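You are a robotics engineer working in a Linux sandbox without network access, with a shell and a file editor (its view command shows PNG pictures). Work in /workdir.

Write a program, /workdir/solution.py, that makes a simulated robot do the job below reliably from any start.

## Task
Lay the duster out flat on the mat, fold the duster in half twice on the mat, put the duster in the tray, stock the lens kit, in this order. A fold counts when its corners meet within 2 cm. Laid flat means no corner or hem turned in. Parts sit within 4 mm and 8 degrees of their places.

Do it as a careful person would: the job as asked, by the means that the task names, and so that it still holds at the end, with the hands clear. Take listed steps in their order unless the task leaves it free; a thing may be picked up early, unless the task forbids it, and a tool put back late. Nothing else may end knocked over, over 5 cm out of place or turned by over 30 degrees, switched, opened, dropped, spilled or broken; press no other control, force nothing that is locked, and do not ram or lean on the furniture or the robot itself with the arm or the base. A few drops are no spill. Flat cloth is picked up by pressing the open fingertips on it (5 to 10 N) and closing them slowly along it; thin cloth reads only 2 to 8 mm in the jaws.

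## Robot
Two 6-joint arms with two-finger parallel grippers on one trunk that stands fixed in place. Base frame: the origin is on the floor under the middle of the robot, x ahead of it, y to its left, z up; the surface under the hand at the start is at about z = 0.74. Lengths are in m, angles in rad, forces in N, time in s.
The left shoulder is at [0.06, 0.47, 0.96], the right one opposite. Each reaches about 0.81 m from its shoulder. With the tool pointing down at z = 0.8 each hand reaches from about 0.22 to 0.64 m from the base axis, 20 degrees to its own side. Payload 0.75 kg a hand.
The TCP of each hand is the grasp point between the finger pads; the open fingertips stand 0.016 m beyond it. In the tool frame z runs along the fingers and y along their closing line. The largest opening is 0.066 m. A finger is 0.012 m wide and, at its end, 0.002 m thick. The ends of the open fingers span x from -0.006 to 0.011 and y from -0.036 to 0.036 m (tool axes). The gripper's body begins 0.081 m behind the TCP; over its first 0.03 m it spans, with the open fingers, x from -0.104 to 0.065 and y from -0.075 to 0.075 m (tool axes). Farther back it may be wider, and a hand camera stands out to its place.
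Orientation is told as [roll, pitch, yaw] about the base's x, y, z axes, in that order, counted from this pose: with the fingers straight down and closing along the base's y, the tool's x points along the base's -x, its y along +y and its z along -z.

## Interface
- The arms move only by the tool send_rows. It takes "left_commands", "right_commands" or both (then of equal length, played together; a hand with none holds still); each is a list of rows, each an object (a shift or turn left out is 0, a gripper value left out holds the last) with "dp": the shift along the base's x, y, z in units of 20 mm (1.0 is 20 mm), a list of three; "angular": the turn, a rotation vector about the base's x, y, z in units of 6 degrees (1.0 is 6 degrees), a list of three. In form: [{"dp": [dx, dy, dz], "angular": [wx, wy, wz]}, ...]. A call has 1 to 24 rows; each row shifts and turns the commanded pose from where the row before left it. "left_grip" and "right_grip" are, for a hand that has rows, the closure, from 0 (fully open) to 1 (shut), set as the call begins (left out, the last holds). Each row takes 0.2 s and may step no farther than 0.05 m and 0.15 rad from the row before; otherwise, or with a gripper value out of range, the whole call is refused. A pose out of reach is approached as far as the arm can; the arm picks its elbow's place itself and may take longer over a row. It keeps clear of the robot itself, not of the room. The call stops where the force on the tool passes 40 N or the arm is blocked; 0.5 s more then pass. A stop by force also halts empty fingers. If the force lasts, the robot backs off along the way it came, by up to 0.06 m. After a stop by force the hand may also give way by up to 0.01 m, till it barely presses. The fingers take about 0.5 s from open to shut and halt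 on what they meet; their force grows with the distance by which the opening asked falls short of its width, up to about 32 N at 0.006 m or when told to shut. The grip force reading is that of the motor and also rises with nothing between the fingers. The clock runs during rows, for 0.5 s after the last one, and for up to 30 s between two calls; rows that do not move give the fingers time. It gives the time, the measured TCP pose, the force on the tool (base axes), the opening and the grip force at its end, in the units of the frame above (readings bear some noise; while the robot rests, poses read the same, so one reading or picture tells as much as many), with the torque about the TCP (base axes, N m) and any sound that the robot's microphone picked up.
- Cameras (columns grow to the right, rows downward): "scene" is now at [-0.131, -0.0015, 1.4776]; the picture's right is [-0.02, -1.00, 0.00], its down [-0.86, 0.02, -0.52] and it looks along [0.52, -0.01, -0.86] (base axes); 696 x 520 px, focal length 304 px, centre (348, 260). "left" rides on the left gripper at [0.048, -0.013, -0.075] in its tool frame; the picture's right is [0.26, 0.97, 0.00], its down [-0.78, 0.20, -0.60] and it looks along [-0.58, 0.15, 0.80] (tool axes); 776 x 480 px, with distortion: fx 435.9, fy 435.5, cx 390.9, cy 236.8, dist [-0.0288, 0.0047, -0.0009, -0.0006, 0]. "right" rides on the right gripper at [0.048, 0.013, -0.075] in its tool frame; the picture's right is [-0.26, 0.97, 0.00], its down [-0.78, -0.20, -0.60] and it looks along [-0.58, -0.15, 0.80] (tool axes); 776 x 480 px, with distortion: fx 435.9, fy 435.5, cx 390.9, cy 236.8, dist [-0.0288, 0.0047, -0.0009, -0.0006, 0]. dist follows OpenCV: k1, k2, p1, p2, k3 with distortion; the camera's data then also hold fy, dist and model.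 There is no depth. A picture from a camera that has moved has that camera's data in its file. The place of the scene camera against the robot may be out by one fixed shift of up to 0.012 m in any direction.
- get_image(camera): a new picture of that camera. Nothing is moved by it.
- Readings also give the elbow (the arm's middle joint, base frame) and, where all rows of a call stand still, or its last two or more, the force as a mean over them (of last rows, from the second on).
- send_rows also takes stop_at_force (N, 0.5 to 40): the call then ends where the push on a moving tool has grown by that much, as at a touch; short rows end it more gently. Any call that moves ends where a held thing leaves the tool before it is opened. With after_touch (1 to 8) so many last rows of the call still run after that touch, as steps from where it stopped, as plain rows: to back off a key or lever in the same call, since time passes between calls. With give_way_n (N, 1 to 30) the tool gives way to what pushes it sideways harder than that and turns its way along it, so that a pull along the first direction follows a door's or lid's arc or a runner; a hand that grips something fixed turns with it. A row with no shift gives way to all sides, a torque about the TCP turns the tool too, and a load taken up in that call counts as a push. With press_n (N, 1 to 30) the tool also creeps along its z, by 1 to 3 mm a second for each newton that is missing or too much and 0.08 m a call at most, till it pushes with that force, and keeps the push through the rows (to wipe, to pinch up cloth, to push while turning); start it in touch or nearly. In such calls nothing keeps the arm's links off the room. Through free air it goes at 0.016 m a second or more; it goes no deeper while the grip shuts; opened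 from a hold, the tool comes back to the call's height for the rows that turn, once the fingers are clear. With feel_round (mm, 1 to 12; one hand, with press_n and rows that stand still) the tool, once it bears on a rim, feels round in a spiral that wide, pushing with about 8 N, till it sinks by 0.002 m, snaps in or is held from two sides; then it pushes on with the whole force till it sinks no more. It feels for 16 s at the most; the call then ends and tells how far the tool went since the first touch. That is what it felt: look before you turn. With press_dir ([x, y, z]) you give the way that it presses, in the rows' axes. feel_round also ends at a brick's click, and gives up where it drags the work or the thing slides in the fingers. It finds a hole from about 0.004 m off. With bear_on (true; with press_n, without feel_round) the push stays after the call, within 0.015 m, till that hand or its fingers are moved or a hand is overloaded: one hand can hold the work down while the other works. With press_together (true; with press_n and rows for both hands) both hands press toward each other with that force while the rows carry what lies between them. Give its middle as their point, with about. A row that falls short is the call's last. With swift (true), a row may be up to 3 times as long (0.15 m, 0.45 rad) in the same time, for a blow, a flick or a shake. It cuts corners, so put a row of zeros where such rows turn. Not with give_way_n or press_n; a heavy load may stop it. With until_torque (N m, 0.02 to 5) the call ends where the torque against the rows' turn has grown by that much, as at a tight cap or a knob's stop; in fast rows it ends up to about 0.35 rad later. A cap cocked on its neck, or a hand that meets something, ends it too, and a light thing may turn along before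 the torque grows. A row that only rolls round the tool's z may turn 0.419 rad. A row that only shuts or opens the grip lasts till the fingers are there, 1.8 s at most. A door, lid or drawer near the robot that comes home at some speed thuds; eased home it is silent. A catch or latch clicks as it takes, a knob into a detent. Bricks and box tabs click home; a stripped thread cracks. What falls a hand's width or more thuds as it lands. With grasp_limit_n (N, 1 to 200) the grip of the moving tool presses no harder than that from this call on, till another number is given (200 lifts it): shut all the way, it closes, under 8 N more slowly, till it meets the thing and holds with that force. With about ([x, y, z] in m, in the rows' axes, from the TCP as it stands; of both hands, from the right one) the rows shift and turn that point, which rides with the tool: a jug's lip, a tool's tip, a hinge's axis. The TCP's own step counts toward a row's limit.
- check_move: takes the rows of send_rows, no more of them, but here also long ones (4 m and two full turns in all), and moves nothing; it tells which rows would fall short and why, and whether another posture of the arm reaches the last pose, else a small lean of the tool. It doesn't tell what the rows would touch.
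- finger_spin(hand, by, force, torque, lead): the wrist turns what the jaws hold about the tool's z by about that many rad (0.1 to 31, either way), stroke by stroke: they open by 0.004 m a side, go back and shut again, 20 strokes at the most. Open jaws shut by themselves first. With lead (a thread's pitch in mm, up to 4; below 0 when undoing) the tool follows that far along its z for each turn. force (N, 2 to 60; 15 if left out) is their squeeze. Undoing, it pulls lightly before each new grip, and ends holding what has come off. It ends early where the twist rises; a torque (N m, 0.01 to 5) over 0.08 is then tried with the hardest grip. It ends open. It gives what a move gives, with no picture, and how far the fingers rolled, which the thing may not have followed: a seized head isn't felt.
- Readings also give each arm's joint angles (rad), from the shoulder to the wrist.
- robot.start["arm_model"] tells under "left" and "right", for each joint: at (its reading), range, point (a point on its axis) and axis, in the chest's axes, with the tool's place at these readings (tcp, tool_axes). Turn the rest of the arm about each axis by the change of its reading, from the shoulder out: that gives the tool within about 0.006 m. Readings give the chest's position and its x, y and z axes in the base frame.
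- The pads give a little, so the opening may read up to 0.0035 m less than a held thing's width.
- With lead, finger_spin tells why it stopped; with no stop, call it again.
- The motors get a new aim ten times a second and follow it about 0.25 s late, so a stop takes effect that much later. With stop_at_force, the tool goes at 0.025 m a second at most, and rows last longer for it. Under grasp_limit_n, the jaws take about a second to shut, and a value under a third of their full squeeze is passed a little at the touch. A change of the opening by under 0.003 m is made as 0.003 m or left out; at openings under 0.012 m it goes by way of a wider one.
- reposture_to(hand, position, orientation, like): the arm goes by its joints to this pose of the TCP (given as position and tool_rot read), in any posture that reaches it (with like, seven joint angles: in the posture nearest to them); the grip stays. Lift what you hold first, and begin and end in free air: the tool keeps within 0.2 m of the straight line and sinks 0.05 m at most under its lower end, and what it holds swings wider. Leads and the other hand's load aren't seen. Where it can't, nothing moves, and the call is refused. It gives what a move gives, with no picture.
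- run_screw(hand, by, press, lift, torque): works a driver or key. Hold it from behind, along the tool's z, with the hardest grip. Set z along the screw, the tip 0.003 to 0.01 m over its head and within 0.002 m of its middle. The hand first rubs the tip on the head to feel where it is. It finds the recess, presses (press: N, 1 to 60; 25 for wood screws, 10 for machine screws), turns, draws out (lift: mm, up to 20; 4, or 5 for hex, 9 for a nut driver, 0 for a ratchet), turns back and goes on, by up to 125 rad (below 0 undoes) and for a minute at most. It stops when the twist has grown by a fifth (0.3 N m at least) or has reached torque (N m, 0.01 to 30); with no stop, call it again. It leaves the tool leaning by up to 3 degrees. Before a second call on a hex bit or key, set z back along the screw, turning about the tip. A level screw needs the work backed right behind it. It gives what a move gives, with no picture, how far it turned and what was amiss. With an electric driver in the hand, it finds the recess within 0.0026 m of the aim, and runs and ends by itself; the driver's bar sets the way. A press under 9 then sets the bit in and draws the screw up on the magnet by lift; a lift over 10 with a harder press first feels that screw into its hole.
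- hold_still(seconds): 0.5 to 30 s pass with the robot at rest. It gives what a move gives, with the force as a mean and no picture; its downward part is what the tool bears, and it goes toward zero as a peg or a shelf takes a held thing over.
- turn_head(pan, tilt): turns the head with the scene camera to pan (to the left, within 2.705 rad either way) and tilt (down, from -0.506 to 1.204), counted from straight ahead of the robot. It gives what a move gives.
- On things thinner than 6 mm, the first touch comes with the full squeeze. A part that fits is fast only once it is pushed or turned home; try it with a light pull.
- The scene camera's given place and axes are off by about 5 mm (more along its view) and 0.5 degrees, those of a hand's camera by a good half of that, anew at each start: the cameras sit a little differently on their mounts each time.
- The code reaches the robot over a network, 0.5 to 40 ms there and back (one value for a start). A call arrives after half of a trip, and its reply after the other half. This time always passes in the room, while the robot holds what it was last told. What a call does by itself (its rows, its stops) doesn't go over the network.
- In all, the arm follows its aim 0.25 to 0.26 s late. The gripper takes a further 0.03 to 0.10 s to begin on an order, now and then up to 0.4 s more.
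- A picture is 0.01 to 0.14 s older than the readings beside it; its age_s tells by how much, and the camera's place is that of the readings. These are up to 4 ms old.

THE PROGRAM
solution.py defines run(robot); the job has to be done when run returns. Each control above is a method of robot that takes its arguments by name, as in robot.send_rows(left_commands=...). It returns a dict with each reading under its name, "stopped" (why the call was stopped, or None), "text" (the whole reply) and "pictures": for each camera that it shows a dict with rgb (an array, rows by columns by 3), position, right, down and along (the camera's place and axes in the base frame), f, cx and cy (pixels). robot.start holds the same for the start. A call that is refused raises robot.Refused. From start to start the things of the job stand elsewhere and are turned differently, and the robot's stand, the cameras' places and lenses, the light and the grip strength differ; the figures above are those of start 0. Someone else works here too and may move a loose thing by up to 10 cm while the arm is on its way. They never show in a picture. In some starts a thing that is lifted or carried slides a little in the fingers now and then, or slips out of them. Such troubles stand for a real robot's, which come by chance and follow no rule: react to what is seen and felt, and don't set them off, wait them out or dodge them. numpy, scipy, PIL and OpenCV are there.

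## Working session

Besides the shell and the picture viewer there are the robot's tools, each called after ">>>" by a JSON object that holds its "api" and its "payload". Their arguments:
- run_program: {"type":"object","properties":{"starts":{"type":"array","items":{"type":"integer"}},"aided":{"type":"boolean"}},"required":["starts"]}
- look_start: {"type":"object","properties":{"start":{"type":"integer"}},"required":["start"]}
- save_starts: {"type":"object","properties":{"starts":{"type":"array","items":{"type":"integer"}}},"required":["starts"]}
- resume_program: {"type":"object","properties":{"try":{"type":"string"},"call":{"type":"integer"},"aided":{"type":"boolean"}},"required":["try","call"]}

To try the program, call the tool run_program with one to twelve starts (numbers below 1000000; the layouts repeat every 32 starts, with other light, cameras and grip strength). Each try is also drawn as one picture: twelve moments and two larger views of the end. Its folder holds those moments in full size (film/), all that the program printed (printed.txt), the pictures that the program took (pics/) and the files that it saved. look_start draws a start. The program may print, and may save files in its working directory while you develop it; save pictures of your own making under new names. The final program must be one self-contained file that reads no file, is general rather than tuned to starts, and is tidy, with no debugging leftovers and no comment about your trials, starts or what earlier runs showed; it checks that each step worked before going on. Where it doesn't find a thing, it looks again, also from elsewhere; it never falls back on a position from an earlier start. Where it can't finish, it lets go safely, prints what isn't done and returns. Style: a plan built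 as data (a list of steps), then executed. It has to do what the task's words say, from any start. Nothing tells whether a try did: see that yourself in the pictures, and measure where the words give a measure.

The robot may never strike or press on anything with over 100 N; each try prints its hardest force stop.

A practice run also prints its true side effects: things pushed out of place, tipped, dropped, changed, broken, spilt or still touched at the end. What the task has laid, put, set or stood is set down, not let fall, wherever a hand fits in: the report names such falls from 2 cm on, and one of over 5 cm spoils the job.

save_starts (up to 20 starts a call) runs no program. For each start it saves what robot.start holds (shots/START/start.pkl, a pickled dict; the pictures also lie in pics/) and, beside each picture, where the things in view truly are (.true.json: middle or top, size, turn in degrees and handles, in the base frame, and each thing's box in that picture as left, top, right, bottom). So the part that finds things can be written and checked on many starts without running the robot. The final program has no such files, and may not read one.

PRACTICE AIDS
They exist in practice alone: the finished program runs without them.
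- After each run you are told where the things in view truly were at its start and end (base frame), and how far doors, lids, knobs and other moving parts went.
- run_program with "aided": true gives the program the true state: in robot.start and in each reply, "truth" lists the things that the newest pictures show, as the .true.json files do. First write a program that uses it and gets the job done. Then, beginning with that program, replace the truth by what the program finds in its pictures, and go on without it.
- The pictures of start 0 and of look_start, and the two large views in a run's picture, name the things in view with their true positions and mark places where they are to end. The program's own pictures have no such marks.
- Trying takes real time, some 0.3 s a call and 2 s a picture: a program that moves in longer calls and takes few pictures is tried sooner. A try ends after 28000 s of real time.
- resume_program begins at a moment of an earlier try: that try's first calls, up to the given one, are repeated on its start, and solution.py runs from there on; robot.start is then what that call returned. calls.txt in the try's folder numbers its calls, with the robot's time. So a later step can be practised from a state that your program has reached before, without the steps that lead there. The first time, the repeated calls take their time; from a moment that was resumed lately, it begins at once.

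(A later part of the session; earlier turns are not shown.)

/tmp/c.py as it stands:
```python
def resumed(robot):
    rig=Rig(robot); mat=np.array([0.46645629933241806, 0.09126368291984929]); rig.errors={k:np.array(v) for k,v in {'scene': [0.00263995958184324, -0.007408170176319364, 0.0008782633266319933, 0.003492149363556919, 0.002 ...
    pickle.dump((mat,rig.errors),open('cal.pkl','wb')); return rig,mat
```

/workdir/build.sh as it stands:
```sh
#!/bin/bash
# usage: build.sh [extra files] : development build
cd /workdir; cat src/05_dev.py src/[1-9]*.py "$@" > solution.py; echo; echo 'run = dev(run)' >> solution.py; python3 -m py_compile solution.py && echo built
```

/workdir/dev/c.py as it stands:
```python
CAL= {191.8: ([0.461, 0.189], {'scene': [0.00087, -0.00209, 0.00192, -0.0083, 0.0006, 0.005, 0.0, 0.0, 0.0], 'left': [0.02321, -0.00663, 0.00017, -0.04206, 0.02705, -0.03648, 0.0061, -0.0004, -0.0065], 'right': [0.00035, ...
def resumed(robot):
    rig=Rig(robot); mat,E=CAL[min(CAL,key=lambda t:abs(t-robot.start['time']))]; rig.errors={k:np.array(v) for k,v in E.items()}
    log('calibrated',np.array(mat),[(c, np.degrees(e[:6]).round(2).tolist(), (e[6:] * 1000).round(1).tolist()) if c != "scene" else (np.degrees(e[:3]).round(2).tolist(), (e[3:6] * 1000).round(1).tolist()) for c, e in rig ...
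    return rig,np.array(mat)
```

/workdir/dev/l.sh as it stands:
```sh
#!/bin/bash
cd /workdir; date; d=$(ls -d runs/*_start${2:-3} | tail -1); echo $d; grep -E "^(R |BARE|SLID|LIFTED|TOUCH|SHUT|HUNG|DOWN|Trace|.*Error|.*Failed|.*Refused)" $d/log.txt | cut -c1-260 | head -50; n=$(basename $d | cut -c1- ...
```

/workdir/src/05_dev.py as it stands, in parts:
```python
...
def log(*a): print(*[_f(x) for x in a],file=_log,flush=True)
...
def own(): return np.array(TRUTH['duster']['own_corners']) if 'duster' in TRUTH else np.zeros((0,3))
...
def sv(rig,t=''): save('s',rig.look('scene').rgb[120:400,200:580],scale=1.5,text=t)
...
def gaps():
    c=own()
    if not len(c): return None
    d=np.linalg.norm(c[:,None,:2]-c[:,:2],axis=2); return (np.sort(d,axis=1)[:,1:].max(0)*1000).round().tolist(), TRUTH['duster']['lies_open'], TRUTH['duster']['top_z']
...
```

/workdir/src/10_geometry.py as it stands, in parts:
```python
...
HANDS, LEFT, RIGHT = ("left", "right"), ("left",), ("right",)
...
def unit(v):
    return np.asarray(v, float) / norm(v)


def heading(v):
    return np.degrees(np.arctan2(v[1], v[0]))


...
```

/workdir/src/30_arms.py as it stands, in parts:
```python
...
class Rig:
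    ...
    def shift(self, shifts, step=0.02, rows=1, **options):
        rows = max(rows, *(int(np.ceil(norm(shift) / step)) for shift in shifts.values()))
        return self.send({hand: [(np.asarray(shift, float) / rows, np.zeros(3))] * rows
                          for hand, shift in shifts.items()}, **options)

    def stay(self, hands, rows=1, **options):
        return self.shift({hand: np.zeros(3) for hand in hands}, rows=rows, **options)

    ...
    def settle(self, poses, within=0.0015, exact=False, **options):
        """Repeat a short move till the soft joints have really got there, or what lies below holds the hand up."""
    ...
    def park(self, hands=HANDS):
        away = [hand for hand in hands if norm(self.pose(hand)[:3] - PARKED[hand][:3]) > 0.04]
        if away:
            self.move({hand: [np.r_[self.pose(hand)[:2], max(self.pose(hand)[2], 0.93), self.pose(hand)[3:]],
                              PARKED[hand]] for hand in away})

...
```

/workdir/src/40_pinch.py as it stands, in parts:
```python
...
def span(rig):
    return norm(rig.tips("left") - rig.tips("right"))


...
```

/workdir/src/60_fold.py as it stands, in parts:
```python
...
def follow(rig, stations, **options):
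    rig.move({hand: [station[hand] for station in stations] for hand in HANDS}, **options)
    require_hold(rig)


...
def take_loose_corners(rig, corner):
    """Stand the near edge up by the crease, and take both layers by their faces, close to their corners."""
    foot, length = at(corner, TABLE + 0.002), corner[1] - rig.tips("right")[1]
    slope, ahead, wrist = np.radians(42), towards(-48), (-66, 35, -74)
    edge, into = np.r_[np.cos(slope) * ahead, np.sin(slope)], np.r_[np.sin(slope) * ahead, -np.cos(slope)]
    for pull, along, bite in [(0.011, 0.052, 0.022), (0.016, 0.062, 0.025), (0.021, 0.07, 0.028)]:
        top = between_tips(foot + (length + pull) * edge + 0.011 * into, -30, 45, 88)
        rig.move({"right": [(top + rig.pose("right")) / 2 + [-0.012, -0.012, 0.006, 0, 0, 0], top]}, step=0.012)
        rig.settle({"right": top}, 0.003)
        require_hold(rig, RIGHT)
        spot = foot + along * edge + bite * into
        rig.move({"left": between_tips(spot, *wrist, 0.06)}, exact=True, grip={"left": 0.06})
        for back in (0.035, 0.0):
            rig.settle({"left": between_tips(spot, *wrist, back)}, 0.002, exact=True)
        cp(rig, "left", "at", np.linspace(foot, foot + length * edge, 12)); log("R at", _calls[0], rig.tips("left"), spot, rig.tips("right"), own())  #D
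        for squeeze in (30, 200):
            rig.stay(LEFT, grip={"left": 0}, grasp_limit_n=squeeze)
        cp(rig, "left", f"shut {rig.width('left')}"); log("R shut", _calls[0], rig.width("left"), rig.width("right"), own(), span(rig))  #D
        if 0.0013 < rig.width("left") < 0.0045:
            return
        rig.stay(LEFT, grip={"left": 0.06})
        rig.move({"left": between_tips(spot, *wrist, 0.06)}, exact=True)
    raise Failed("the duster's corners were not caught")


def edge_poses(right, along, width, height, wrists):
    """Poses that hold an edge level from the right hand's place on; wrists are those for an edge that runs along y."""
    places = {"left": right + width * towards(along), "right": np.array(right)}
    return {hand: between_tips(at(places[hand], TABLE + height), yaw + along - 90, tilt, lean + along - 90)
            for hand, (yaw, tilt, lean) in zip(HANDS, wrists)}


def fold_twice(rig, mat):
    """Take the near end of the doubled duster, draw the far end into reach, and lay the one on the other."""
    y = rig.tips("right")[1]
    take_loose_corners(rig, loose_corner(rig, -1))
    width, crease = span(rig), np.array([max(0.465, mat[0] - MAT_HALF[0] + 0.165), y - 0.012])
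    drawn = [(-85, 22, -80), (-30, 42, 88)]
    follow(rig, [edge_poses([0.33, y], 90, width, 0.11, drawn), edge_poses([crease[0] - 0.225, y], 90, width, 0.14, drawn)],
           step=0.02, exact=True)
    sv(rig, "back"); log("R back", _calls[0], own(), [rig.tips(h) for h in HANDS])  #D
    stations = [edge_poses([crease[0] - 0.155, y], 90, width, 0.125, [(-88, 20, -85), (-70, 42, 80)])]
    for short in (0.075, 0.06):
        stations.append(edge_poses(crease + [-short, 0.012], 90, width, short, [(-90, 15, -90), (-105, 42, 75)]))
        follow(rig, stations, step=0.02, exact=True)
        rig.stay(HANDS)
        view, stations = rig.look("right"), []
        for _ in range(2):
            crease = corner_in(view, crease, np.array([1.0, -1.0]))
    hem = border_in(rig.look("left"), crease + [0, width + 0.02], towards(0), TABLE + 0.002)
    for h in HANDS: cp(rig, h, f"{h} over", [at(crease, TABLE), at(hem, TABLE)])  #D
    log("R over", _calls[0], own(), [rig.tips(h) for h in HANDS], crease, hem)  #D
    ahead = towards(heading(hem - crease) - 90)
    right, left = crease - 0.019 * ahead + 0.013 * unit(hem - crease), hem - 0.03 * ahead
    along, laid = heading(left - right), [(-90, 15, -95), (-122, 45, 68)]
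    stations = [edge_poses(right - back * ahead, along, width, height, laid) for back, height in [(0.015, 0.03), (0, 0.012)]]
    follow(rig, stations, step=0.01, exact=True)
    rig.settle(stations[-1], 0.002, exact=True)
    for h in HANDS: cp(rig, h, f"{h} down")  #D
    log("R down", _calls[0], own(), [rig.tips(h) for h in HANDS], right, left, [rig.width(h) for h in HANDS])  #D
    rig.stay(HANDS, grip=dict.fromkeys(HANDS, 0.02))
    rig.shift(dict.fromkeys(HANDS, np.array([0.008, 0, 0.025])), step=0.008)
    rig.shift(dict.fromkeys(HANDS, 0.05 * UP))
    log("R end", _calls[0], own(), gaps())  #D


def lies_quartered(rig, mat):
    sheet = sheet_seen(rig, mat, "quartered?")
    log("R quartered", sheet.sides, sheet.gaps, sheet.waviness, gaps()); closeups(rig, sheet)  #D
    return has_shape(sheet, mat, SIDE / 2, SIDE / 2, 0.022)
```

View /workdir/pics/a.png

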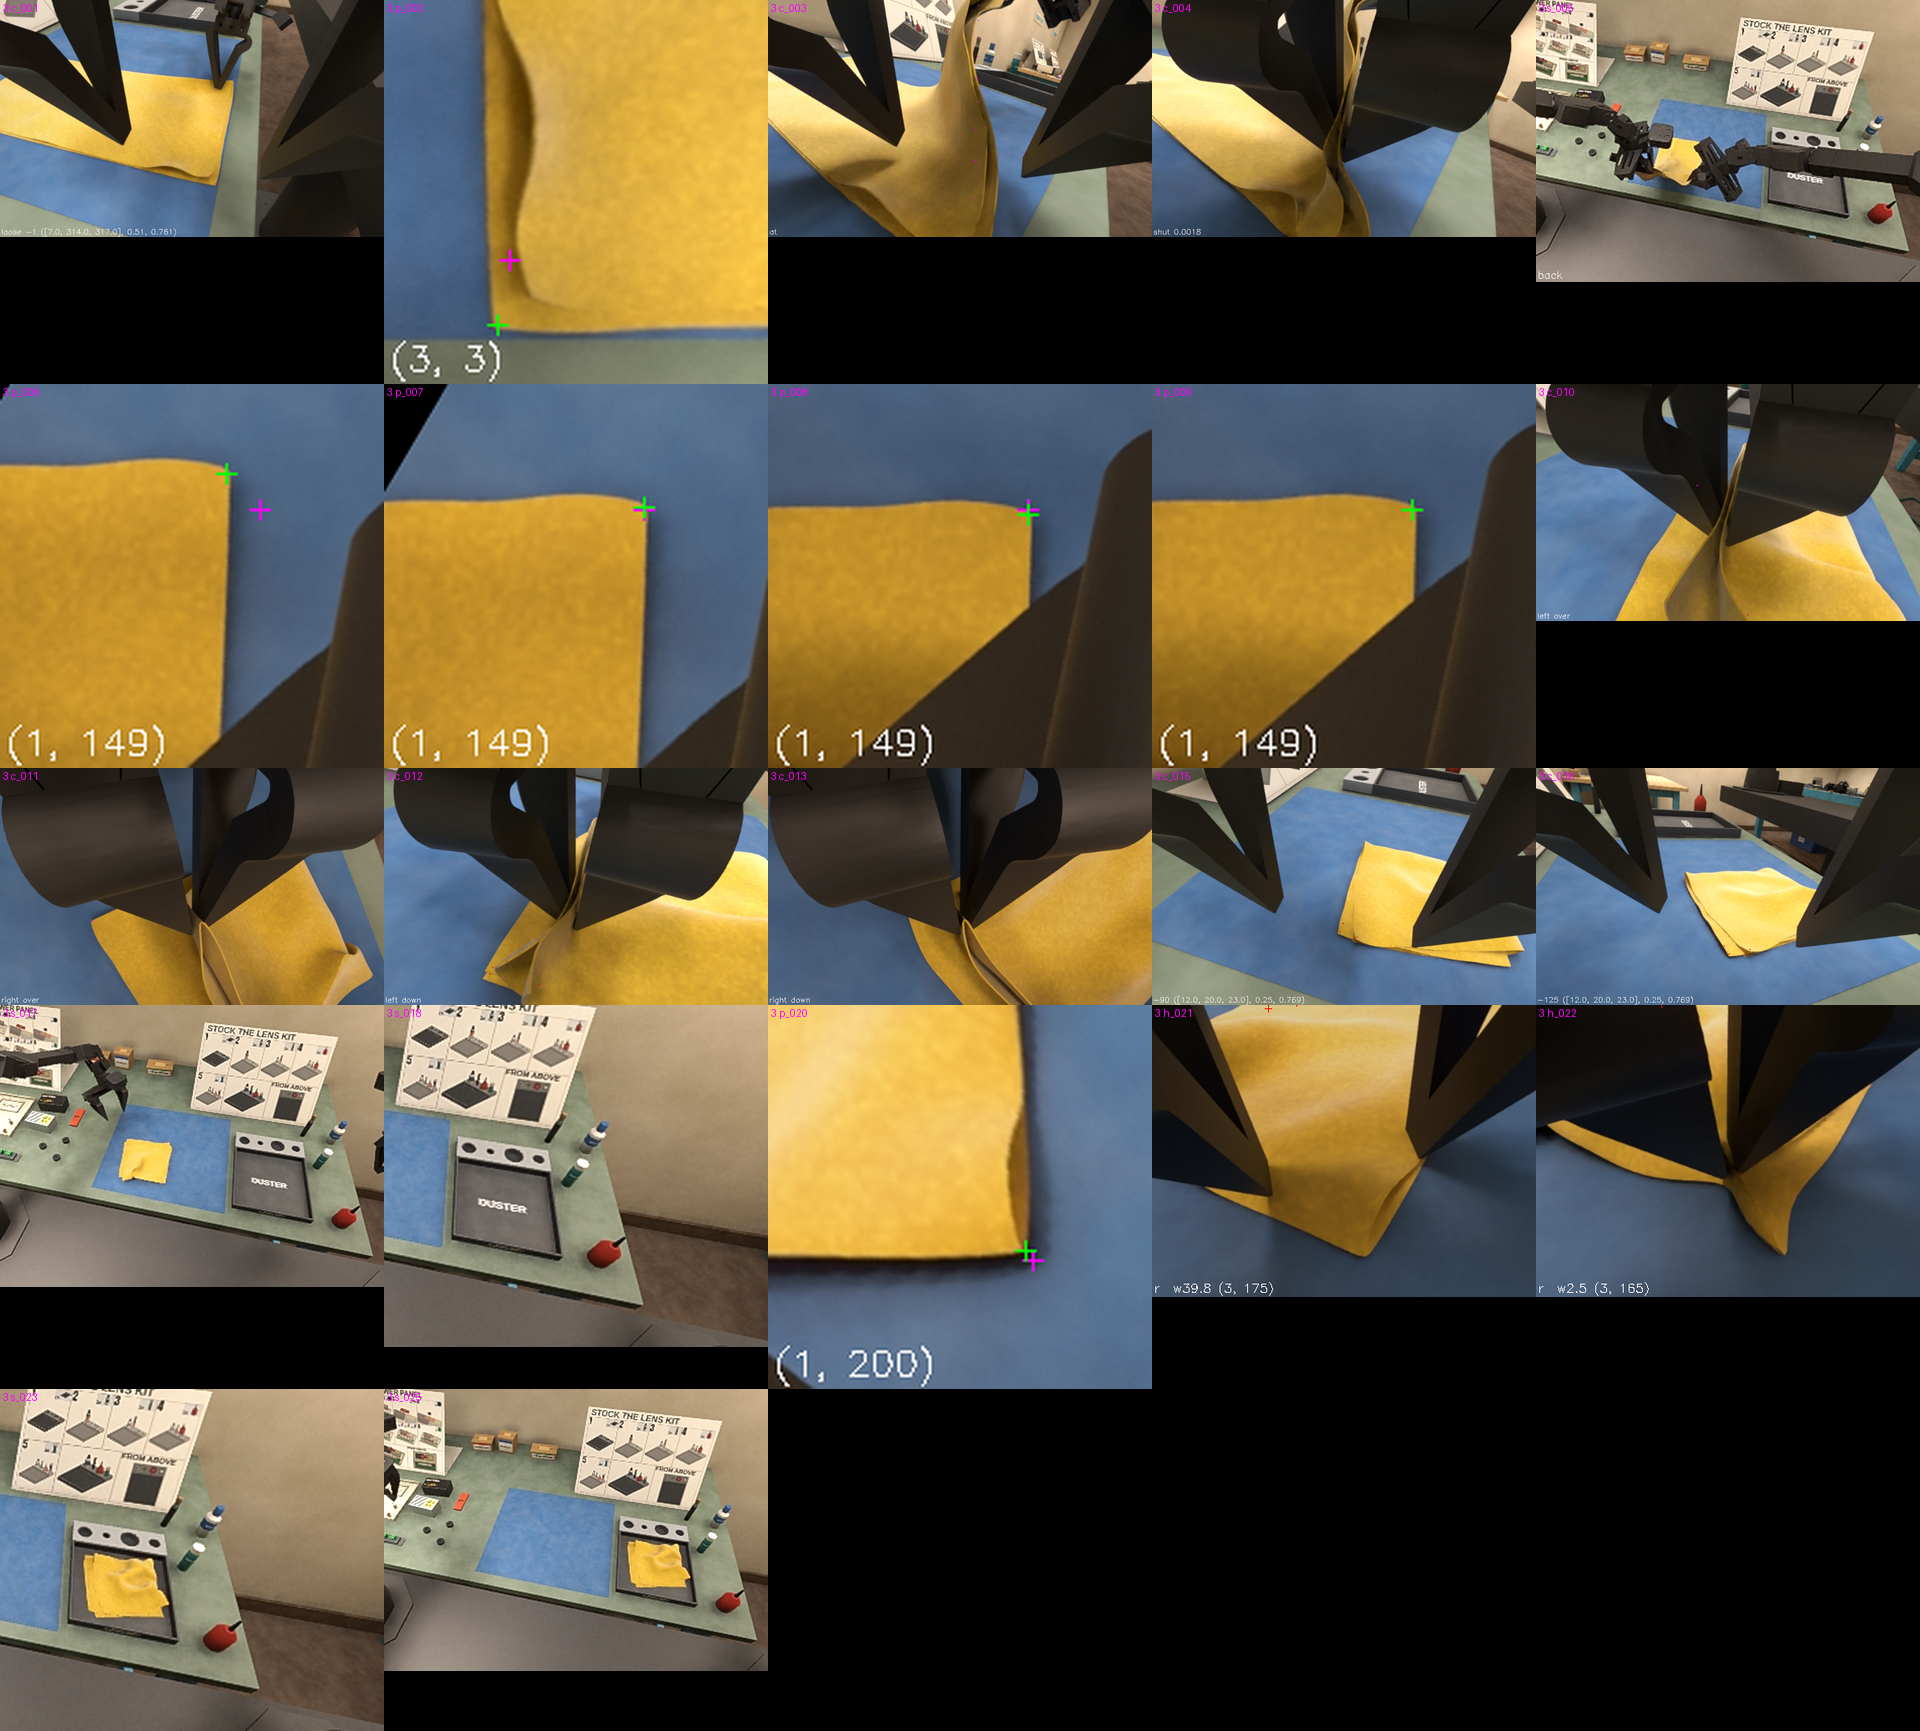

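```bash
cd /workdir; grep -A24 "R over" runs/119_start3/log.txt | cut -c1-250; grep -A16 "R over" runs/118_start3/log.txt | cut -c1-250; python3 dev/m.py 119_3 3 640 c 10 16
```

```text
R over 26 [[0.463, 0.236, 0.743], [0.463, 0.233, 0.743], [0.42, 0.242, 0.814], [0.397, 0.241, 0.815]] [[0.412, 0.198, 0.8], [0.412, 0.098, 0.8]] [0.471, 0.084] [0.469, 0.207]
  > 27 248.9 l [0.44, 0.204, 0.769] [-83, 1, -15] F[-2.3, -1.5, 2.5] w0.0018/32.8 r [0.445, 0.09, 0.766] [-115, 12, 44] F[-4.9, -0.8, 4.5] w0.0022/6.0  
  > 28 249.6 l [0.441, 0.204, 0.768] [-83, 1, -15] F[-3.1, -0.9, 0.9] w0.0018/32.7 r [0.447, 0.09, 0.766] [-115, 11, 44] F[-3.9, 0.3, 4.5] w0.0024/5.9  
  > 29 250.3 l [0.441, 0.202, 0.768] [-83, 0, -15] F[-1.6, -0.5, 2.1] w0.0018/33.2 r [0.449, 0.088, 0.765] [-115, 12, 43] F[-3.2, 3.0, 4.5] w0.0025/6.4  
  > 30 251.1 l [0.441, 0.203, 0.768] [-83, 1, -15] F[-0.7, -2.0, 1.2] w0.0018/33.2 r [0.449, 0.088, 0.765] [-115, 12, 43] F[-1.0, 5.3, 3.7] w0.0023/6.6  
  > 31 251.8 l [0.441, 0.203, 0.768] [-83, 1, -15] F[0.5, -2.5, 0.0] w0.0018/32.6 r [0.448, 0.088, 0.763] [-115, 12, 43] F[0.5, 6.9, 4.0] w0.0022/5.9  
  pic c_012 left down rt 99
  pic c_013 right down rt 100
R down 33 [[0.464, 0.236, 0.742], [0.465, 0.233, 0.742], [0.45, 0.24, 0.767], [0.437, 0.243, 0.768]] [[0.441, 0.199, 0.752], [0.451, 0.099, 0.752]] [0.452, 0.097] [0.439, 0.206] [0.0018, 0.0022]
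  > 34 252.8 l [0.441, 0.205, 0.768] [-83, 0, -15] F[-0.3, -0.5, 0.4] w0.0198/0.0 r [0.454, 0.082, 0.762] [-115, 12, 43] F[-1.0, 3.3, 5.7] w0.0196/0.1  
  > 35 254.1 l [0.442, 0.208, 0.781] [-83, -1, -14] F[-0.4, 0.8, -1.5] w0.0198/0.1 r [0.467, 0.065, 0.761] [-117, 12, 41] F[-0.4, -0.7, -1.6] w0.0201/0.1  
  > 36 255.2 l [0.444, 0.207, 0.831] [-84, -1, -14] F[-0.1, -0.2, -1.9] w0.0198/0.1 r [0.471, 0.065, 0.808] [-117, 12, 41] F[0.4, 0.1, -1.9] w0.0202/0.1  
R end 36 [[0.464, 0.235, 0.741], [0.478, 0.221, 0.742], [0.478, 0.233, 0.744], [0.461, 0.237, 0.749]] [[12.0, 20.0, 23.0], 0.25, 0.769]
  > 37 260.5 l [0.304, 0.39, 1.037] [-28, 9, -2] F[1.5, -0.8, 1.2] w0.0198/0.1 r [0.309, -0.232, 1.047] [-4, 6, 13] F[2.9, 1.7, 1.4] w0.0202/0.1  
  > 38 262.3 l [0.259, 0.446, 1.065] [-11, 11, 2] F[1.1, 0.1, 1.1] w0.0198/0.0 r [0.259, -0.323, 1.078] [30, 6, 3] F[1.6, 1.8, 1.5] w0.0202/0.1  
TOP quartered? A=0.0244 [[[0.464, 0.235, 0.741], [0.478, 0.221, 0.742], [0.478, 0.233, 0.744], [0.461, 0.237, 0.749]], 0.25, 0.769]
  pic v_014 quartered? A=0.0244 0.25 rt 121
SHEET quartered? [[0.483, 0.242], [0.494, 0.08], [0.336, 0.076], [0.324, 0.222]] [0.162, 0.158, 0.146, 0.16] [0.008, 0.009, 0.002, 0.006] 0.0084 [[2, 11], [1, 141], [1, 202], [3, 137]]
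R quartered [0.162, 0.158, 0.146, 0.16] [0.008, 0.009, 0.002, 0.006] 0.0084 [[12.0, 20.0, 23.0], 0.25, 0.769]
  > 40 263.1 l [0.259, 0.446, 1.065] [-10, 11, 2] F[1.3, 0.0, 1.4] w0.0198/0.1  
  > 41 266.4 l [0.466, 0.284, 0.845] [-89, -1, -10] F[-2.8, 2.0, 0.6] w0.0654/0.0  
  > 42 267.1 l [0.467, 0.283, 0.844] [-89, -1, -10] F[-2.0, 1.5, 0.4] w0.0654/0.1  
  pic c_015 -90 ([12.0, 20.0, 23.0], 0.25, 0.769) rt 126
  > 44 267.8 l [0.467, 0.283, 0.844] [-89, -1, -10] F[-1.6, 1.1, 0.3] w0.0654/0.2  
  > 45 269.7 l [0.509, 0.282, 0.835] [-125, -15, -21] F[-4.1, 0.2, 1.4] w0.0654/0.1  
R over 21 [[0.465, 0.235, 0.743], [0.462, 0.233, 0.744], [0.412, 0.229, 0.805], [0.383, 0.232, 0.806]] [[0.396, 0.185, 0.801], [0.396, 0.089, 0.804]]
  > 22 246.8 l [0.447, 0.194, 0.768] [-90, -1, -15] F[-3.5, 0.9, 2.4] w0.002/33.4 r [0.442, 0.085, 0.767] [235, 13, 40] F[-3.5, -2.2, 3.7] w0.0023/5.9  
  > 23 247.7 l [0.448, 0.194, 0.769] [-90, -1, -15] F[-2.1, -0.2, 3.1] w0.002/33.0 r [0.444, 0.084, 0.767] [235, 13, 40] F[-2.1, 2.1, 2.8] w0.0023/5.7  
  > 24 248.4 l [0.448, 0.194, 0.769] [-90, -1, -15] F[-2.4, -1.1, 2.5] w0.002/33.1 r [0.445, 0.083, 0.766] [235, 13, 40] F[0.1, 5.5, 3.6] w0.0023/6.4  
  > 25 249.1 l [0.449, 0.193, 0.769] [-90, -1, -15] F[-2.2, -2.2, 2.2] w0.002/33.2 r [0.443, 0.082, 0.764] [-125, 13, 40] F[0.3, 5.5, 3.0] w0.0022/5.8  
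  pic c_009 left down rt 76
  pic c_010 right down rt 77
R down 27 [[0.465, 0.235, 0.744], [0.463, 0.233, 0.744], [0.47, 0.229, 0.759], [0.457, 0.234, 0.766]] [[0.449, 0.189, 0.753], [0.447, 0.092, 0.752]]
  > 28 250.1 l [0.453, 0.198, 0.767] [-90, -1, -15] F[-0.2, -0.7, 0.5] w0.02/0.0 r [0.444, 0.08, 0.763] [-125, 13, 39] F[-2.3, 0.4, 6.1] w0.0194/0.1  
  > 29 251.4 l [0.453, 0.201, 0.778] [-90, -3, -14] F[-0.5, -0.6, -2.5] w0.02/0.0 r [0.459, 0.064, 0.763] [-126, 13, 37] F[1.3, 0.4, -1.8] w0.0202/0.0  
  > 30 252.6 l [0.454, 0.2, 0.828] [-90, -3, -15] F[0.2, 0.4, -1.9] w0.02/0.1 r [0.46, 0.064, 0.808] [-127, 13, 37] F[0.9, 1.2, -2.4] w0.0202/0.1  
  pic c_011 left end rt 88
  pic c_012 right end rt 89
R end 32 [[0.466, 0.233, 0.741], [0.464, 0.23, 0.742], [0.479, 0.227, 0.741], [0.475, 0.233, 0.749]] [[7.0, 14.0, 15.0], 0.26, 0.759]
  > 33 258.0 l [0.312, 0.38, 1.034] [-31, 8, -2] F[2.1, -0.8, 0.1] w0.02/0.1 r [0.311, -0.218, 1.045] [-10, 6, 13] F[1.6, 2.1, -0.3] w0.0202/0.0  
  > 34 259.9 l [0.26, 0.446, 1.067] [-11, 11, 2] F[2.0, -0.2, 0.3] w0.02/0.1 r [0.256, -0.32, 1.08] [30, 6, 3] F[1.3, 1.4, 2.0] w0.0202/0.1  
  pic s_013  rt 95
(1920, 790)
```

View /workdir/pics/a.png

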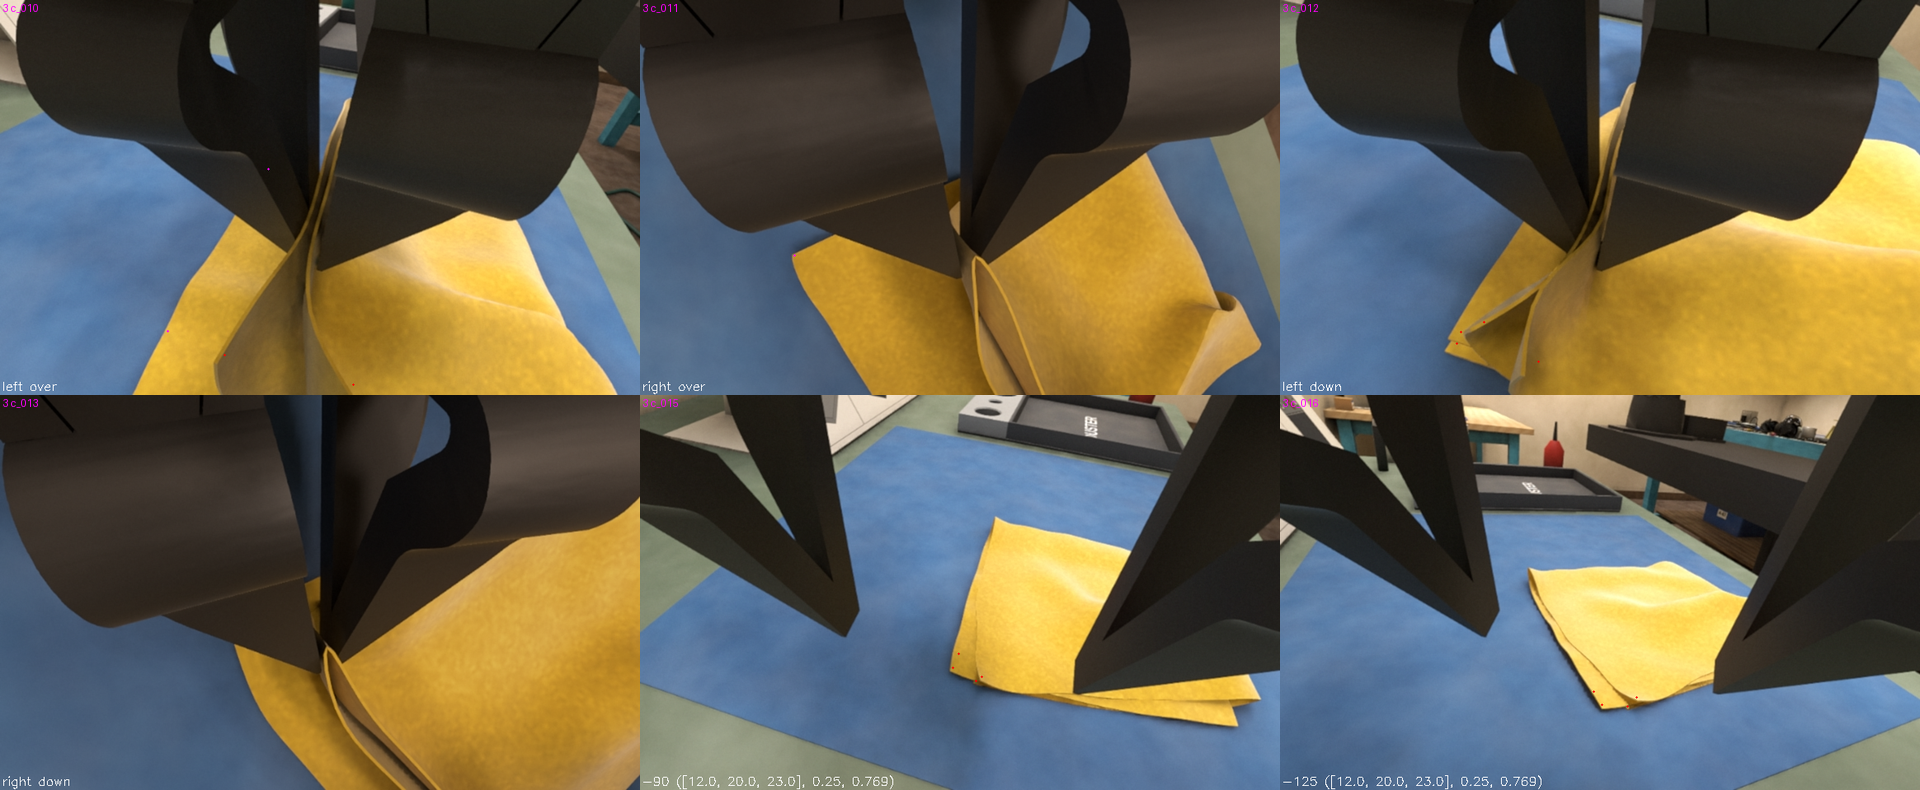

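```bash
cd /workdir; python3 - <<'E'
s=open('src/60_fold.py').read()
s=s.replace('''def edge_poses(right, along, width, height, wrists):''','''def edge_poses(right, along, width, height, wrists):''')
s=s.replace('width, crease = span(rig), np.array','width, crease = span(rig) - 0.004, np.array')
s=s.replace('''    right, left = crease - 0.019 * ahead + 0.013 * unit(hem - crease), hem - 0.03 * ahead
    along, laid = heading(left - right), [(-90, 15, -95), (-122, 45, 68)]
    stations = [edge_poses(right - back * ahead, along, width, height, laid) for back, height in [(0.015, 0.03), (0, 0.012)]]
    follow(rig, stations, step=0.01, exact=True)
    rig.settle(stations[-1], 0.002, exact=True)
''','''    right, left = crease - 0.021 * ahead + 0.014 * unit(hem - crease), hem - 0.03 * ahead
    along, laid = heading(left - right), [(-90, 15, -95), (-122, 45, 68)]
    for back, height in [(0.016, 0.036), (0.006, 0.026), (0, 0.021), (0, 0.02)]:
        follow(rig, [edge_poses(right - back * ahead, along, width, height, laid)], step=0.01, exact=True)
''')
s=s.replace('''    rig.stay(HANDS, grip=dict.fromkeys(HANDS, 0.02))
    rig.shift(dict.fromkeys(HANDS, np.array([0.008, 0, 0.025])), step=0.008)
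''','''    rig.stay(HANDS, grip=dict.fromkeys(HANDS, 0.02))
    rig.shift(dict.fromkeys(HANDS, np.array([0.005, 0, 0.03])), step=0.008)
''')
open('src/60_fold.py','w').write(s)
E
cat > dev/h2.py <<'E'
MAXCALLS[0]=200
def run(robot):
    rig,mat=resumed(robot)
    fold_twice(rig,mat); log('R q',lies_quartered(rig,mat)); rig.park(); sv(rig);  log('R final',_calls[0],own(),gaps())
E
./build.sh /tmp/c.py dev/h2.py
```

```text
built
```

>>> {"api": "resume_program", "payload": {"try": "116_start3", "call": 170, "aided": true}}

```text
start 3: the program ran to its end; ended at 274 s after 47 calls; force stops 0; side effects: none; picture: runs/120_start3/film.png
truly, at the start (base frame, m): duster middle [0.411, 0.043, 0.76], its own corners [[0.383, 0.104, 0.741], [0.418, 0.064, 0.759], [0.461, -0.078, 0.742], [0.361, 0.016, 0.746]], 20% lying open; mat top [0.463, 0.089, 0.741], turned -90.0 degrees; tray top [0.403, -0.236, 0.744], turned -90.0 degrees; lens spray bottle middle [0.622, -0.447, 0.788], turned 27.0 degrees; lens brush middle [0.629, -0.357, 0.79], turned -71.0 degrees; air blower middle [0.317, -0.422, 0.79], turned -60.0 degrees; swab tube middle [0.501, -0.386, 0.78], turned 1.0 degrees; tray middle [0.435, -0.236, 0.752], turned -90.0 degrees
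truly, at the end (base frame, m): duster middle [0.399, 0.159, 0.746], its own corners [[0.464, 0.235, 0.741], [0.464, 0.233, 0.742], [0.477, 0.234, 0.745], [0.461, 0.24, 0.75]], 25% lying open; mat top [0.463, 0.089, 0.741], turned -90.0 degrees; tray top [0.403, -0.236, 0.744], turned -90.0 degrees; lens spray bottle middle [0.622, -0.447, 0.788], turned 27.0 degrees; lens brush middle [0.629, -0.357, 0.79], turned -71.0 degrees; air blower middle [0.317, -0.422, 0.79], turned -60.0 degrees; swab tube middle [0.501, -0.386, 0.78], turned 1.0 degrees; thumb nut middle [0.348, 0.434, 0.747], turned -90.0 degrees; screw terminal middle [0.323, 0.584, 0.756], turned -90.0 degrees; thumb nut middle [0.383, 0.499, 0.747], turned -90.0 degrees; screw terminal middle [0.323, 0.616, 0.756], turned -90.0 degrees; thumb nut middle [0.423, 0.434, 0.747], turned -90.0 degrees; supply module middle [0.473, 0.544, 0.761], turned -95.0 degrees; tray middle [0.435, -0.236, 0.752], turned -90.0 degrees; clamp bar middle [0.538, 0.439, 0.744], turned 0.0 degrees; backup battery middle [0.573, 0.544, 0.761], turned -86.0 degrees
```

```bash
cd /workdir; dev/l.sh c,s 3 4 480; grep -A14 "R over" $(ls -d runs/*_start3 | tail -1)/log.txt | cut -c1-250; tail -3 $(ls -d runs/*_start3 | tail -1)/calls.txt
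```

```text
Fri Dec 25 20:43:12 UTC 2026
runs/120_start3
R at 11 [0.312, 0.192, 0.762] [0.313, 0.192, 0.761] [0.359, 0.143, 0.839] [[0.593, 0.231, 0.743], [0.59, 0.23, 0.744], [0.284, 0.226, 0.749], [0.277, 0.222, 0.747]]
R shut 14 0.0018 0.0022 [[0.586, 0.233, 0.743], [0.583, 0.231, 0.744], [0.285, 0.226, 0.753], [0.279, 0.217, 0.75]] 0.1028
R back 16 [[0.466, 0.235, 0.742], [0.465, 0.233, 0.743], [0.249, 0.231, 0.888], [0.227, 0.23, 0.887]] [[0.241, 0.184, 0.878], [0.244, 0.091, 0.878]]
R over 25 [[0.464, 0.235, 0.742], [0.463, 0.232, 0.743], [0.419, 0.237, 0.813], [0.4, 0.239, 0.811]] [[0.412, 0.193, 0.801], [0.413, 0.096, 0.8]] [0.471, 0.083] [0.471, 0.202]
R down 31 [[0.464, 0.235, 0.742], [0.464, 0.232, 0.743], [0.452, 0.238, 0.774], [0.433, 0.24, 0.773]] [[0.444, 0.194, 0.762], [0.45, 0.097, 0.761]] [0.45, 0.097] [0.441, 0.202] [0.0018, 0.0023]
R end 34 [[0.464, 0.235, 0.741], [0.464, 0.233, 0.742], [0.477, 0.234, 0.745], [0.461, 0.24, 0.75]] [[13.0, 13.0, 17.0], 0.25, 0.772]
R quartered [0.164, 0.157, 0.14, 0.158] [0.008, 0.013, 0.002, 0.003] 0.0086 [[13.0, 13.0, 17.0], 0.25, 0.772]
R q True
R final 47 [[0.464, 0.235, 0.741], [0.464, 0.233, 0.742], [0.477, 0.234, 0.745], [0.461, 0.24, 0.75]] [[13.0, 13.0, 17.0], 0.25, 0.772]
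(1920, 1002)
R over 25 [[0.464, 0.235, 0.742], [0.463, 0.232, 0.743], [0.419, 0.237, 0.813], [0.4, 0.239, 0.811]] [[0.412, 0.193, 0.801], [0.413, 0.096, 0.8]] [0.471, 0.083] [0.471, 0.202]
  > 26 247.7 l [0.425, 0.199, 0.792] [-86, 0, -15] F[-1.2, -1.5, 0.6] w0.0018/32.9 r [0.428, 0.088, 0.787] [-116, 13, 43] F[-2.7, -0.4, 2.2] w0.0023/5.9  
  > 27 248.6 l [0.435, 0.199, 0.783] [-84, 0, -15] F[-2.2, -1.9, 0.6] w0.0018/33.2 r [0.441, 0.087, 0.778] [-118, 13, 43] F[-2.9, -0.9, 1.8] w0.0023/6.0  
  > 28 249.4 l [0.441, 0.198, 0.778] [-85, 0, -15] F[-2.4, -1.2, -0.3] w0.0018/33.1 r [0.446, 0.087, 0.773] [-117, 13, 43] F[-2.8, -0.5, 1.7] w0.0023/6.4  
  > 29 250.1 l [0.444, 0.198, 0.777] [-85, 0, -15] F[-0.6, -2.1, 0.5] w0.0018/32.8 r [0.447, 0.086, 0.772] [-117, 13, 43] F[-2.9, 0.6, 2.5] w0.0023/6.0  
  pic c_012 left down rt 98
  pic c_013 right down rt 99
R down 31 [[0.464, 0.235, 0.742], [0.464, 0.232, 0.743], [0.452, 0.238, 0.774], [0.433, 0.24, 0.773]] [[0.444, 0.194, 0.762], [0.45, 0.097, 0.761]] [0.45, 0.097] [0.441, 0.202] [0.0018, 0.0023]
  > 32 251.0 l [0.449, 0.205, 0.777] [-84, 1, -15] F[1.2, -0.6, 0.6] w0.0198/0.1 r [0.459, 0.076, 0.768] [-118, 14, 42] F[-2.6, -3.1, 1.1] w0.0203/0.1  
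  > 33 252.3 l [0.446, 0.208, 0.794] [-85, -1, -14] F[-0.1, 0.1, -2.7] w0.0198/0.1 r [0.459, 0.073, 0.777] [-118, 13, 41] F[-0.5, 0.1, -3.0] w0.0203/0.0  
  > 34 253.4 l [0.447, 0.207, 0.843] [-85, -1, -15] F[0.4, -0.2, -2.1] w0.0198/0.1 r [0.461, 0.075, 0.827] [-118, 13, 41] F[-0.5, 0.5, -2.5] w0.0203/0.1  
R end 34 [[0.464, 0.235, 0.741], [0.464, 0.233, 0.742], [0.477, 0.234, 0.745], [0.461, 0.24, 0.75]] [[13.0, 13.0, 17.0], 0.25, 0.772]
  > 35 258.8 l [0.297, 0.399, 1.042] [-25, 9, -1] F[2.5, -0.9, 0.9] w0.0198/0.1 r [0.3, -0.245, 1.055] [2, 6, 11] F[1.1, 1.9, 0.8] w0.0203/0.1  
  > 36 260.5 l [0.259, 0.447, 1.066] [-10, 11, 2] F[0.8, -0.5, 0.8] w0.0198/0.1 r [0.257, -0.323, 1.081] [30, 5, 3] F[1.4, 1.1, 1.2] w0.0203/0.0  
TOP quartered? A=0.0237 [[[0.464, 0.235, 0.741], [0.464, 0.233, 0.742], [0.477, 0.234, 0.745], [0.461, 0.24, 0.75]], 0.25, 0.772]
215 268.6 s get_image
216 273.7 s send_rows
217 273.7 s get_image
```

View /workdir/pics/a.png

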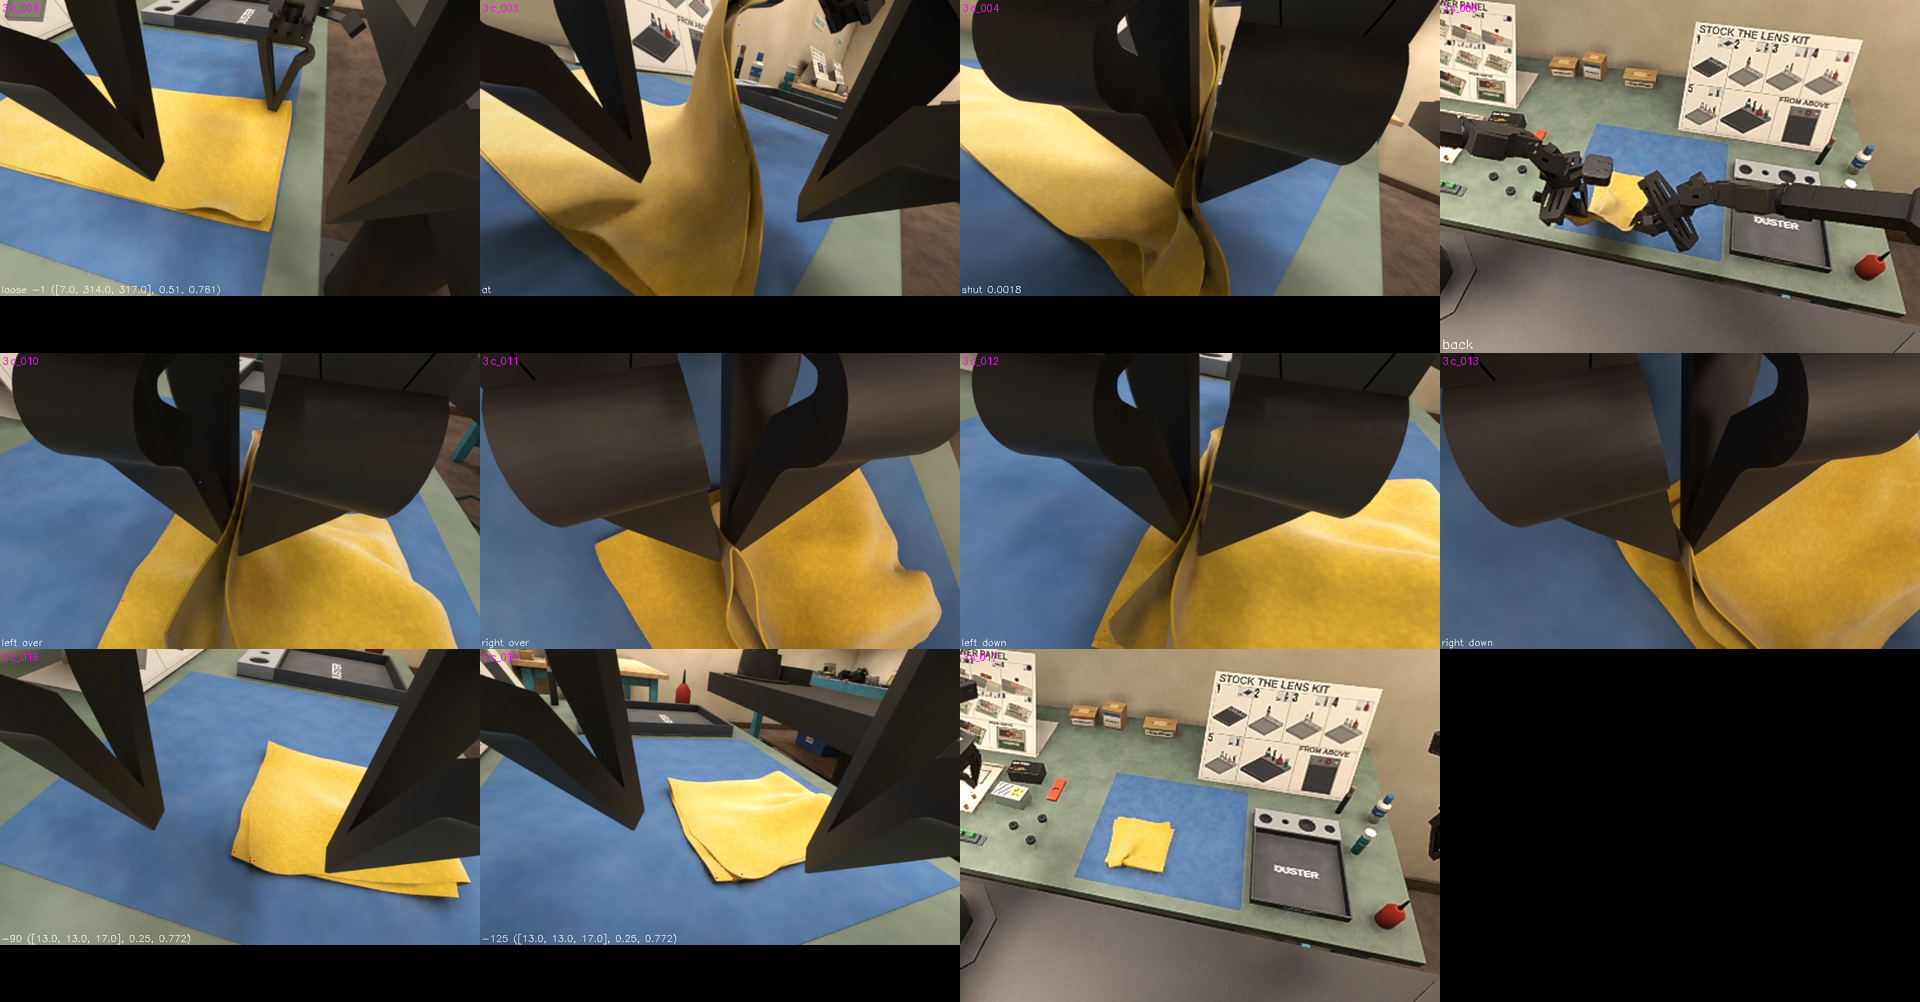

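```bash
cd /workdir; python3 - <<'E'
s=open('src/60_fold.py').read()
s=s.replace('spot = foot + along * edge + bite * into\n','spot = foot + along * edge + bite * into + 0.008 * np.cross(into, edge)\n')
s=s.replace('''    stations = [edge_poses([crease[0] - 0.155, y], 90, width, 0.125, [(-88, 20, -85), (-70, 42, 80)])]
    for short in (0.075, 0.06):
        stations.append(edge_poses(crease + [-short, 0.012], 90, width, short, [(-90, 15, -90), (-105, 42, 75)]))
''','''    stations = [edge_poses([crease[0] - short, y], 90, width, height, [(-88, 20, -85), (yaw, 42, 80)])
                for short, height, yaw in [(0.165, 0.138, -65), (0.115, 0.128, -85)]]
    for short, height in [(0.075, 0.104), (0.05, 0.075)]:
        stations.append(edge_poses(crease + [-short, 0.012], 90, width, height, [(-90, 15, -90), (-105, 42, 75)]))
''')
s=s.replace('[(0.016, 0.036), (0.006, 0.026), (0, 0.021), (0, 0.02)]','[(0.012, 0.045), (0.004, 0.028), (0, 0.021), (0, 0.02)]')
open('src/60_fold.py','w').write(s)
import numpy as np
t=lambda a:np.array([np.cos(np.radians(a)),np.sin(np.radians(a))])
sl=np.radians(42);a=t(-48);e=np.r_[np.cos(sl)*a,np.sin(sl)];i=np.r_[np.sin(sl)*a,-np.cos(sl)];print(np.cross(i,e))
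E
./build.sh /tmp/c.py dev/h2.py
```

```text
[-0.74314483 -0.66913061  0.        ]

built
```

```bash
cd /workdir; sed -i 's/np.cross(into, edge)/np.cross(edge, into)/' src/60_fold.py; ./build.sh /tmp/c.py dev/h2.py
```

```text
built
```

>>> {"api": "resume_program", "payload": {"try": "116_start3", "call": 170, "aided": true}}

```text
start 3: the program ran to its end; ended at 275 s after 48 calls; force stops 0; side effects: none; picture: runs/121_start3/film.png
truly, at the start (base frame, m): duster middle [0.411, 0.043, 0.76], its own corners [[0.383, 0.104, 0.741], [0.418, 0.064, 0.759], [0.461, -0.078, 0.742], [0.361, 0.016, 0.746]], 20% lying open; mat top [0.463, 0.089, 0.741], turned -90.0 degrees; tray top [0.403, -0.236, 0.744], turned -90.0 degrees; lens spray bottle middle [0.622, -0.447, 0.788], turned 27.0 degrees; lens brush middle [0.629, -0.357, 0.79], turned -71.0 degrees; air blower middle [0.317, -0.422, 0.79], turned -60.0 degrees; swab tube middle [0.501, -0.386, 0.78], turned 1.0 degrees; tray middle [0.435, -0.236, 0.752], turned -90.0 degrees
truly, at the end (base frame, m): duster middle [0.408, 0.16, 0.745], its own corners [[0.465, 0.236, 0.741], [0.461, 0.235, 0.742], [0.482, 0.231, 0.741], [0.469, 0.243, 0.77]], 26% lying open; mat top [0.463, 0.089, 0.741], turned -90.0 degrees; tray top [0.403, -0.236, 0.744], turned -90.0 degrees; lens spray bottle middle [0.622, -0.447, 0.788], turned 27.0 degrees; lens brush middle [0.629, -0.357, 0.79], turned -71.0 degrees; air blower middle [0.317, -0.422, 0.79], turned -60.0 degrees; swab tube middle [0.501, -0.386, 0.78], turned 1.0 degrees; thumb nut middle [0.348, 0.434, 0.747], turned -90.0 degrees; screw terminal middle [0.323, 0.584, 0.756], turned -90.0 degrees; thumb nut middle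 [0.383, 0.499, 0.747], turned -90.0 degrees; screw terminal middle [0.323, 0.616, 0.756], turned -90.0 degrees; thumb nut middle [0.423, 0.434, 0.747], turned -90.0 degrees; supply module middle [0.473, 0.544, 0.761], turned -95.0 degrees; tray middle [0.435, -0.236, 0.752], turned -90.0 degrees; clamp bar middle [0.538, 0.439, 0.744], turned 0.0 degrees; backup battery middle [0.573, 0.544, 0.761], turned -86.0 degrees
```

```bash
cd /workdir; dev/l.sh c,s 3 4 480;  tail -1 $(ls -d runs/*_start3 | tail -1)/calls.txt
```

```text
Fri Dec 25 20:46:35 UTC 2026
runs/121_start3
R at 12 [0.319, 0.198, 0.761] [0.318, 0.197, 0.761] [0.358, 0.141, 0.836] [[0.593, 0.231, 0.743], [0.59, 0.23, 0.744], [0.284, 0.225, 0.748], [0.277, 0.221, 0.745]]
R shut 15 0.002 0.0022 [[0.593, 0.231, 0.743], [0.59, 0.23, 0.744], [0.29, 0.232, 0.751], [0.284, 0.214, 0.751]] 0.1012
R back 17 [[0.465, 0.236, 0.742], [0.461, 0.235, 0.743], [0.241, 0.229, 0.887], [0.212, 0.214, 0.884]] [[0.243, 0.182, 0.878], [0.244, 0.091, 0.877]]
R over 26 [[0.465, 0.236, 0.743], [0.462, 0.234, 0.744], [0.441, 0.239, 0.826], [0.409, 0.237, 0.822]] [[0.428, 0.195, 0.815], [0.429, 0.1, 0.814]] [0.478, 0.086] [0.473, 0.204]
R down 32 [[0.465, 0.236, 0.741], [0.462, 0.235, 0.742], [0.462, 0.228, 0.779], [0.413, 0.223, 0.776]] [[0.444, 0.197, 0.761], [0.456, 0.101, 0.763]] [0.456, 0.1] [0.443, 0.203] [0.002, 0.0023]
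R end 35 [[0.465, 0.236, 0.741], [0.461, 0.235, 0.742], [0.482, 0.231, 0.741], [0.469, 0.243, 0.77]] [[18.0, 18.0, 21.0], 0.26, 0.77]
R quartered [0.165, 0.16, 0.153, 0.174] [0.003, 0.015, 0.004, 0.004] 0.0127 [[18.0, 18.0, 21.0], 0.26, 0.77]
R q True
R final 48 [[0.465, 0.236, 0.741], [0.461, 0.235, 0.742], [0.482, 0.231, 0.741], [0.469, 0.243, 0.77]] [[18.0, 18.0, 21.0], 0.26, 0.77]
(1920, 1002)
218 275.2 s get_image
```

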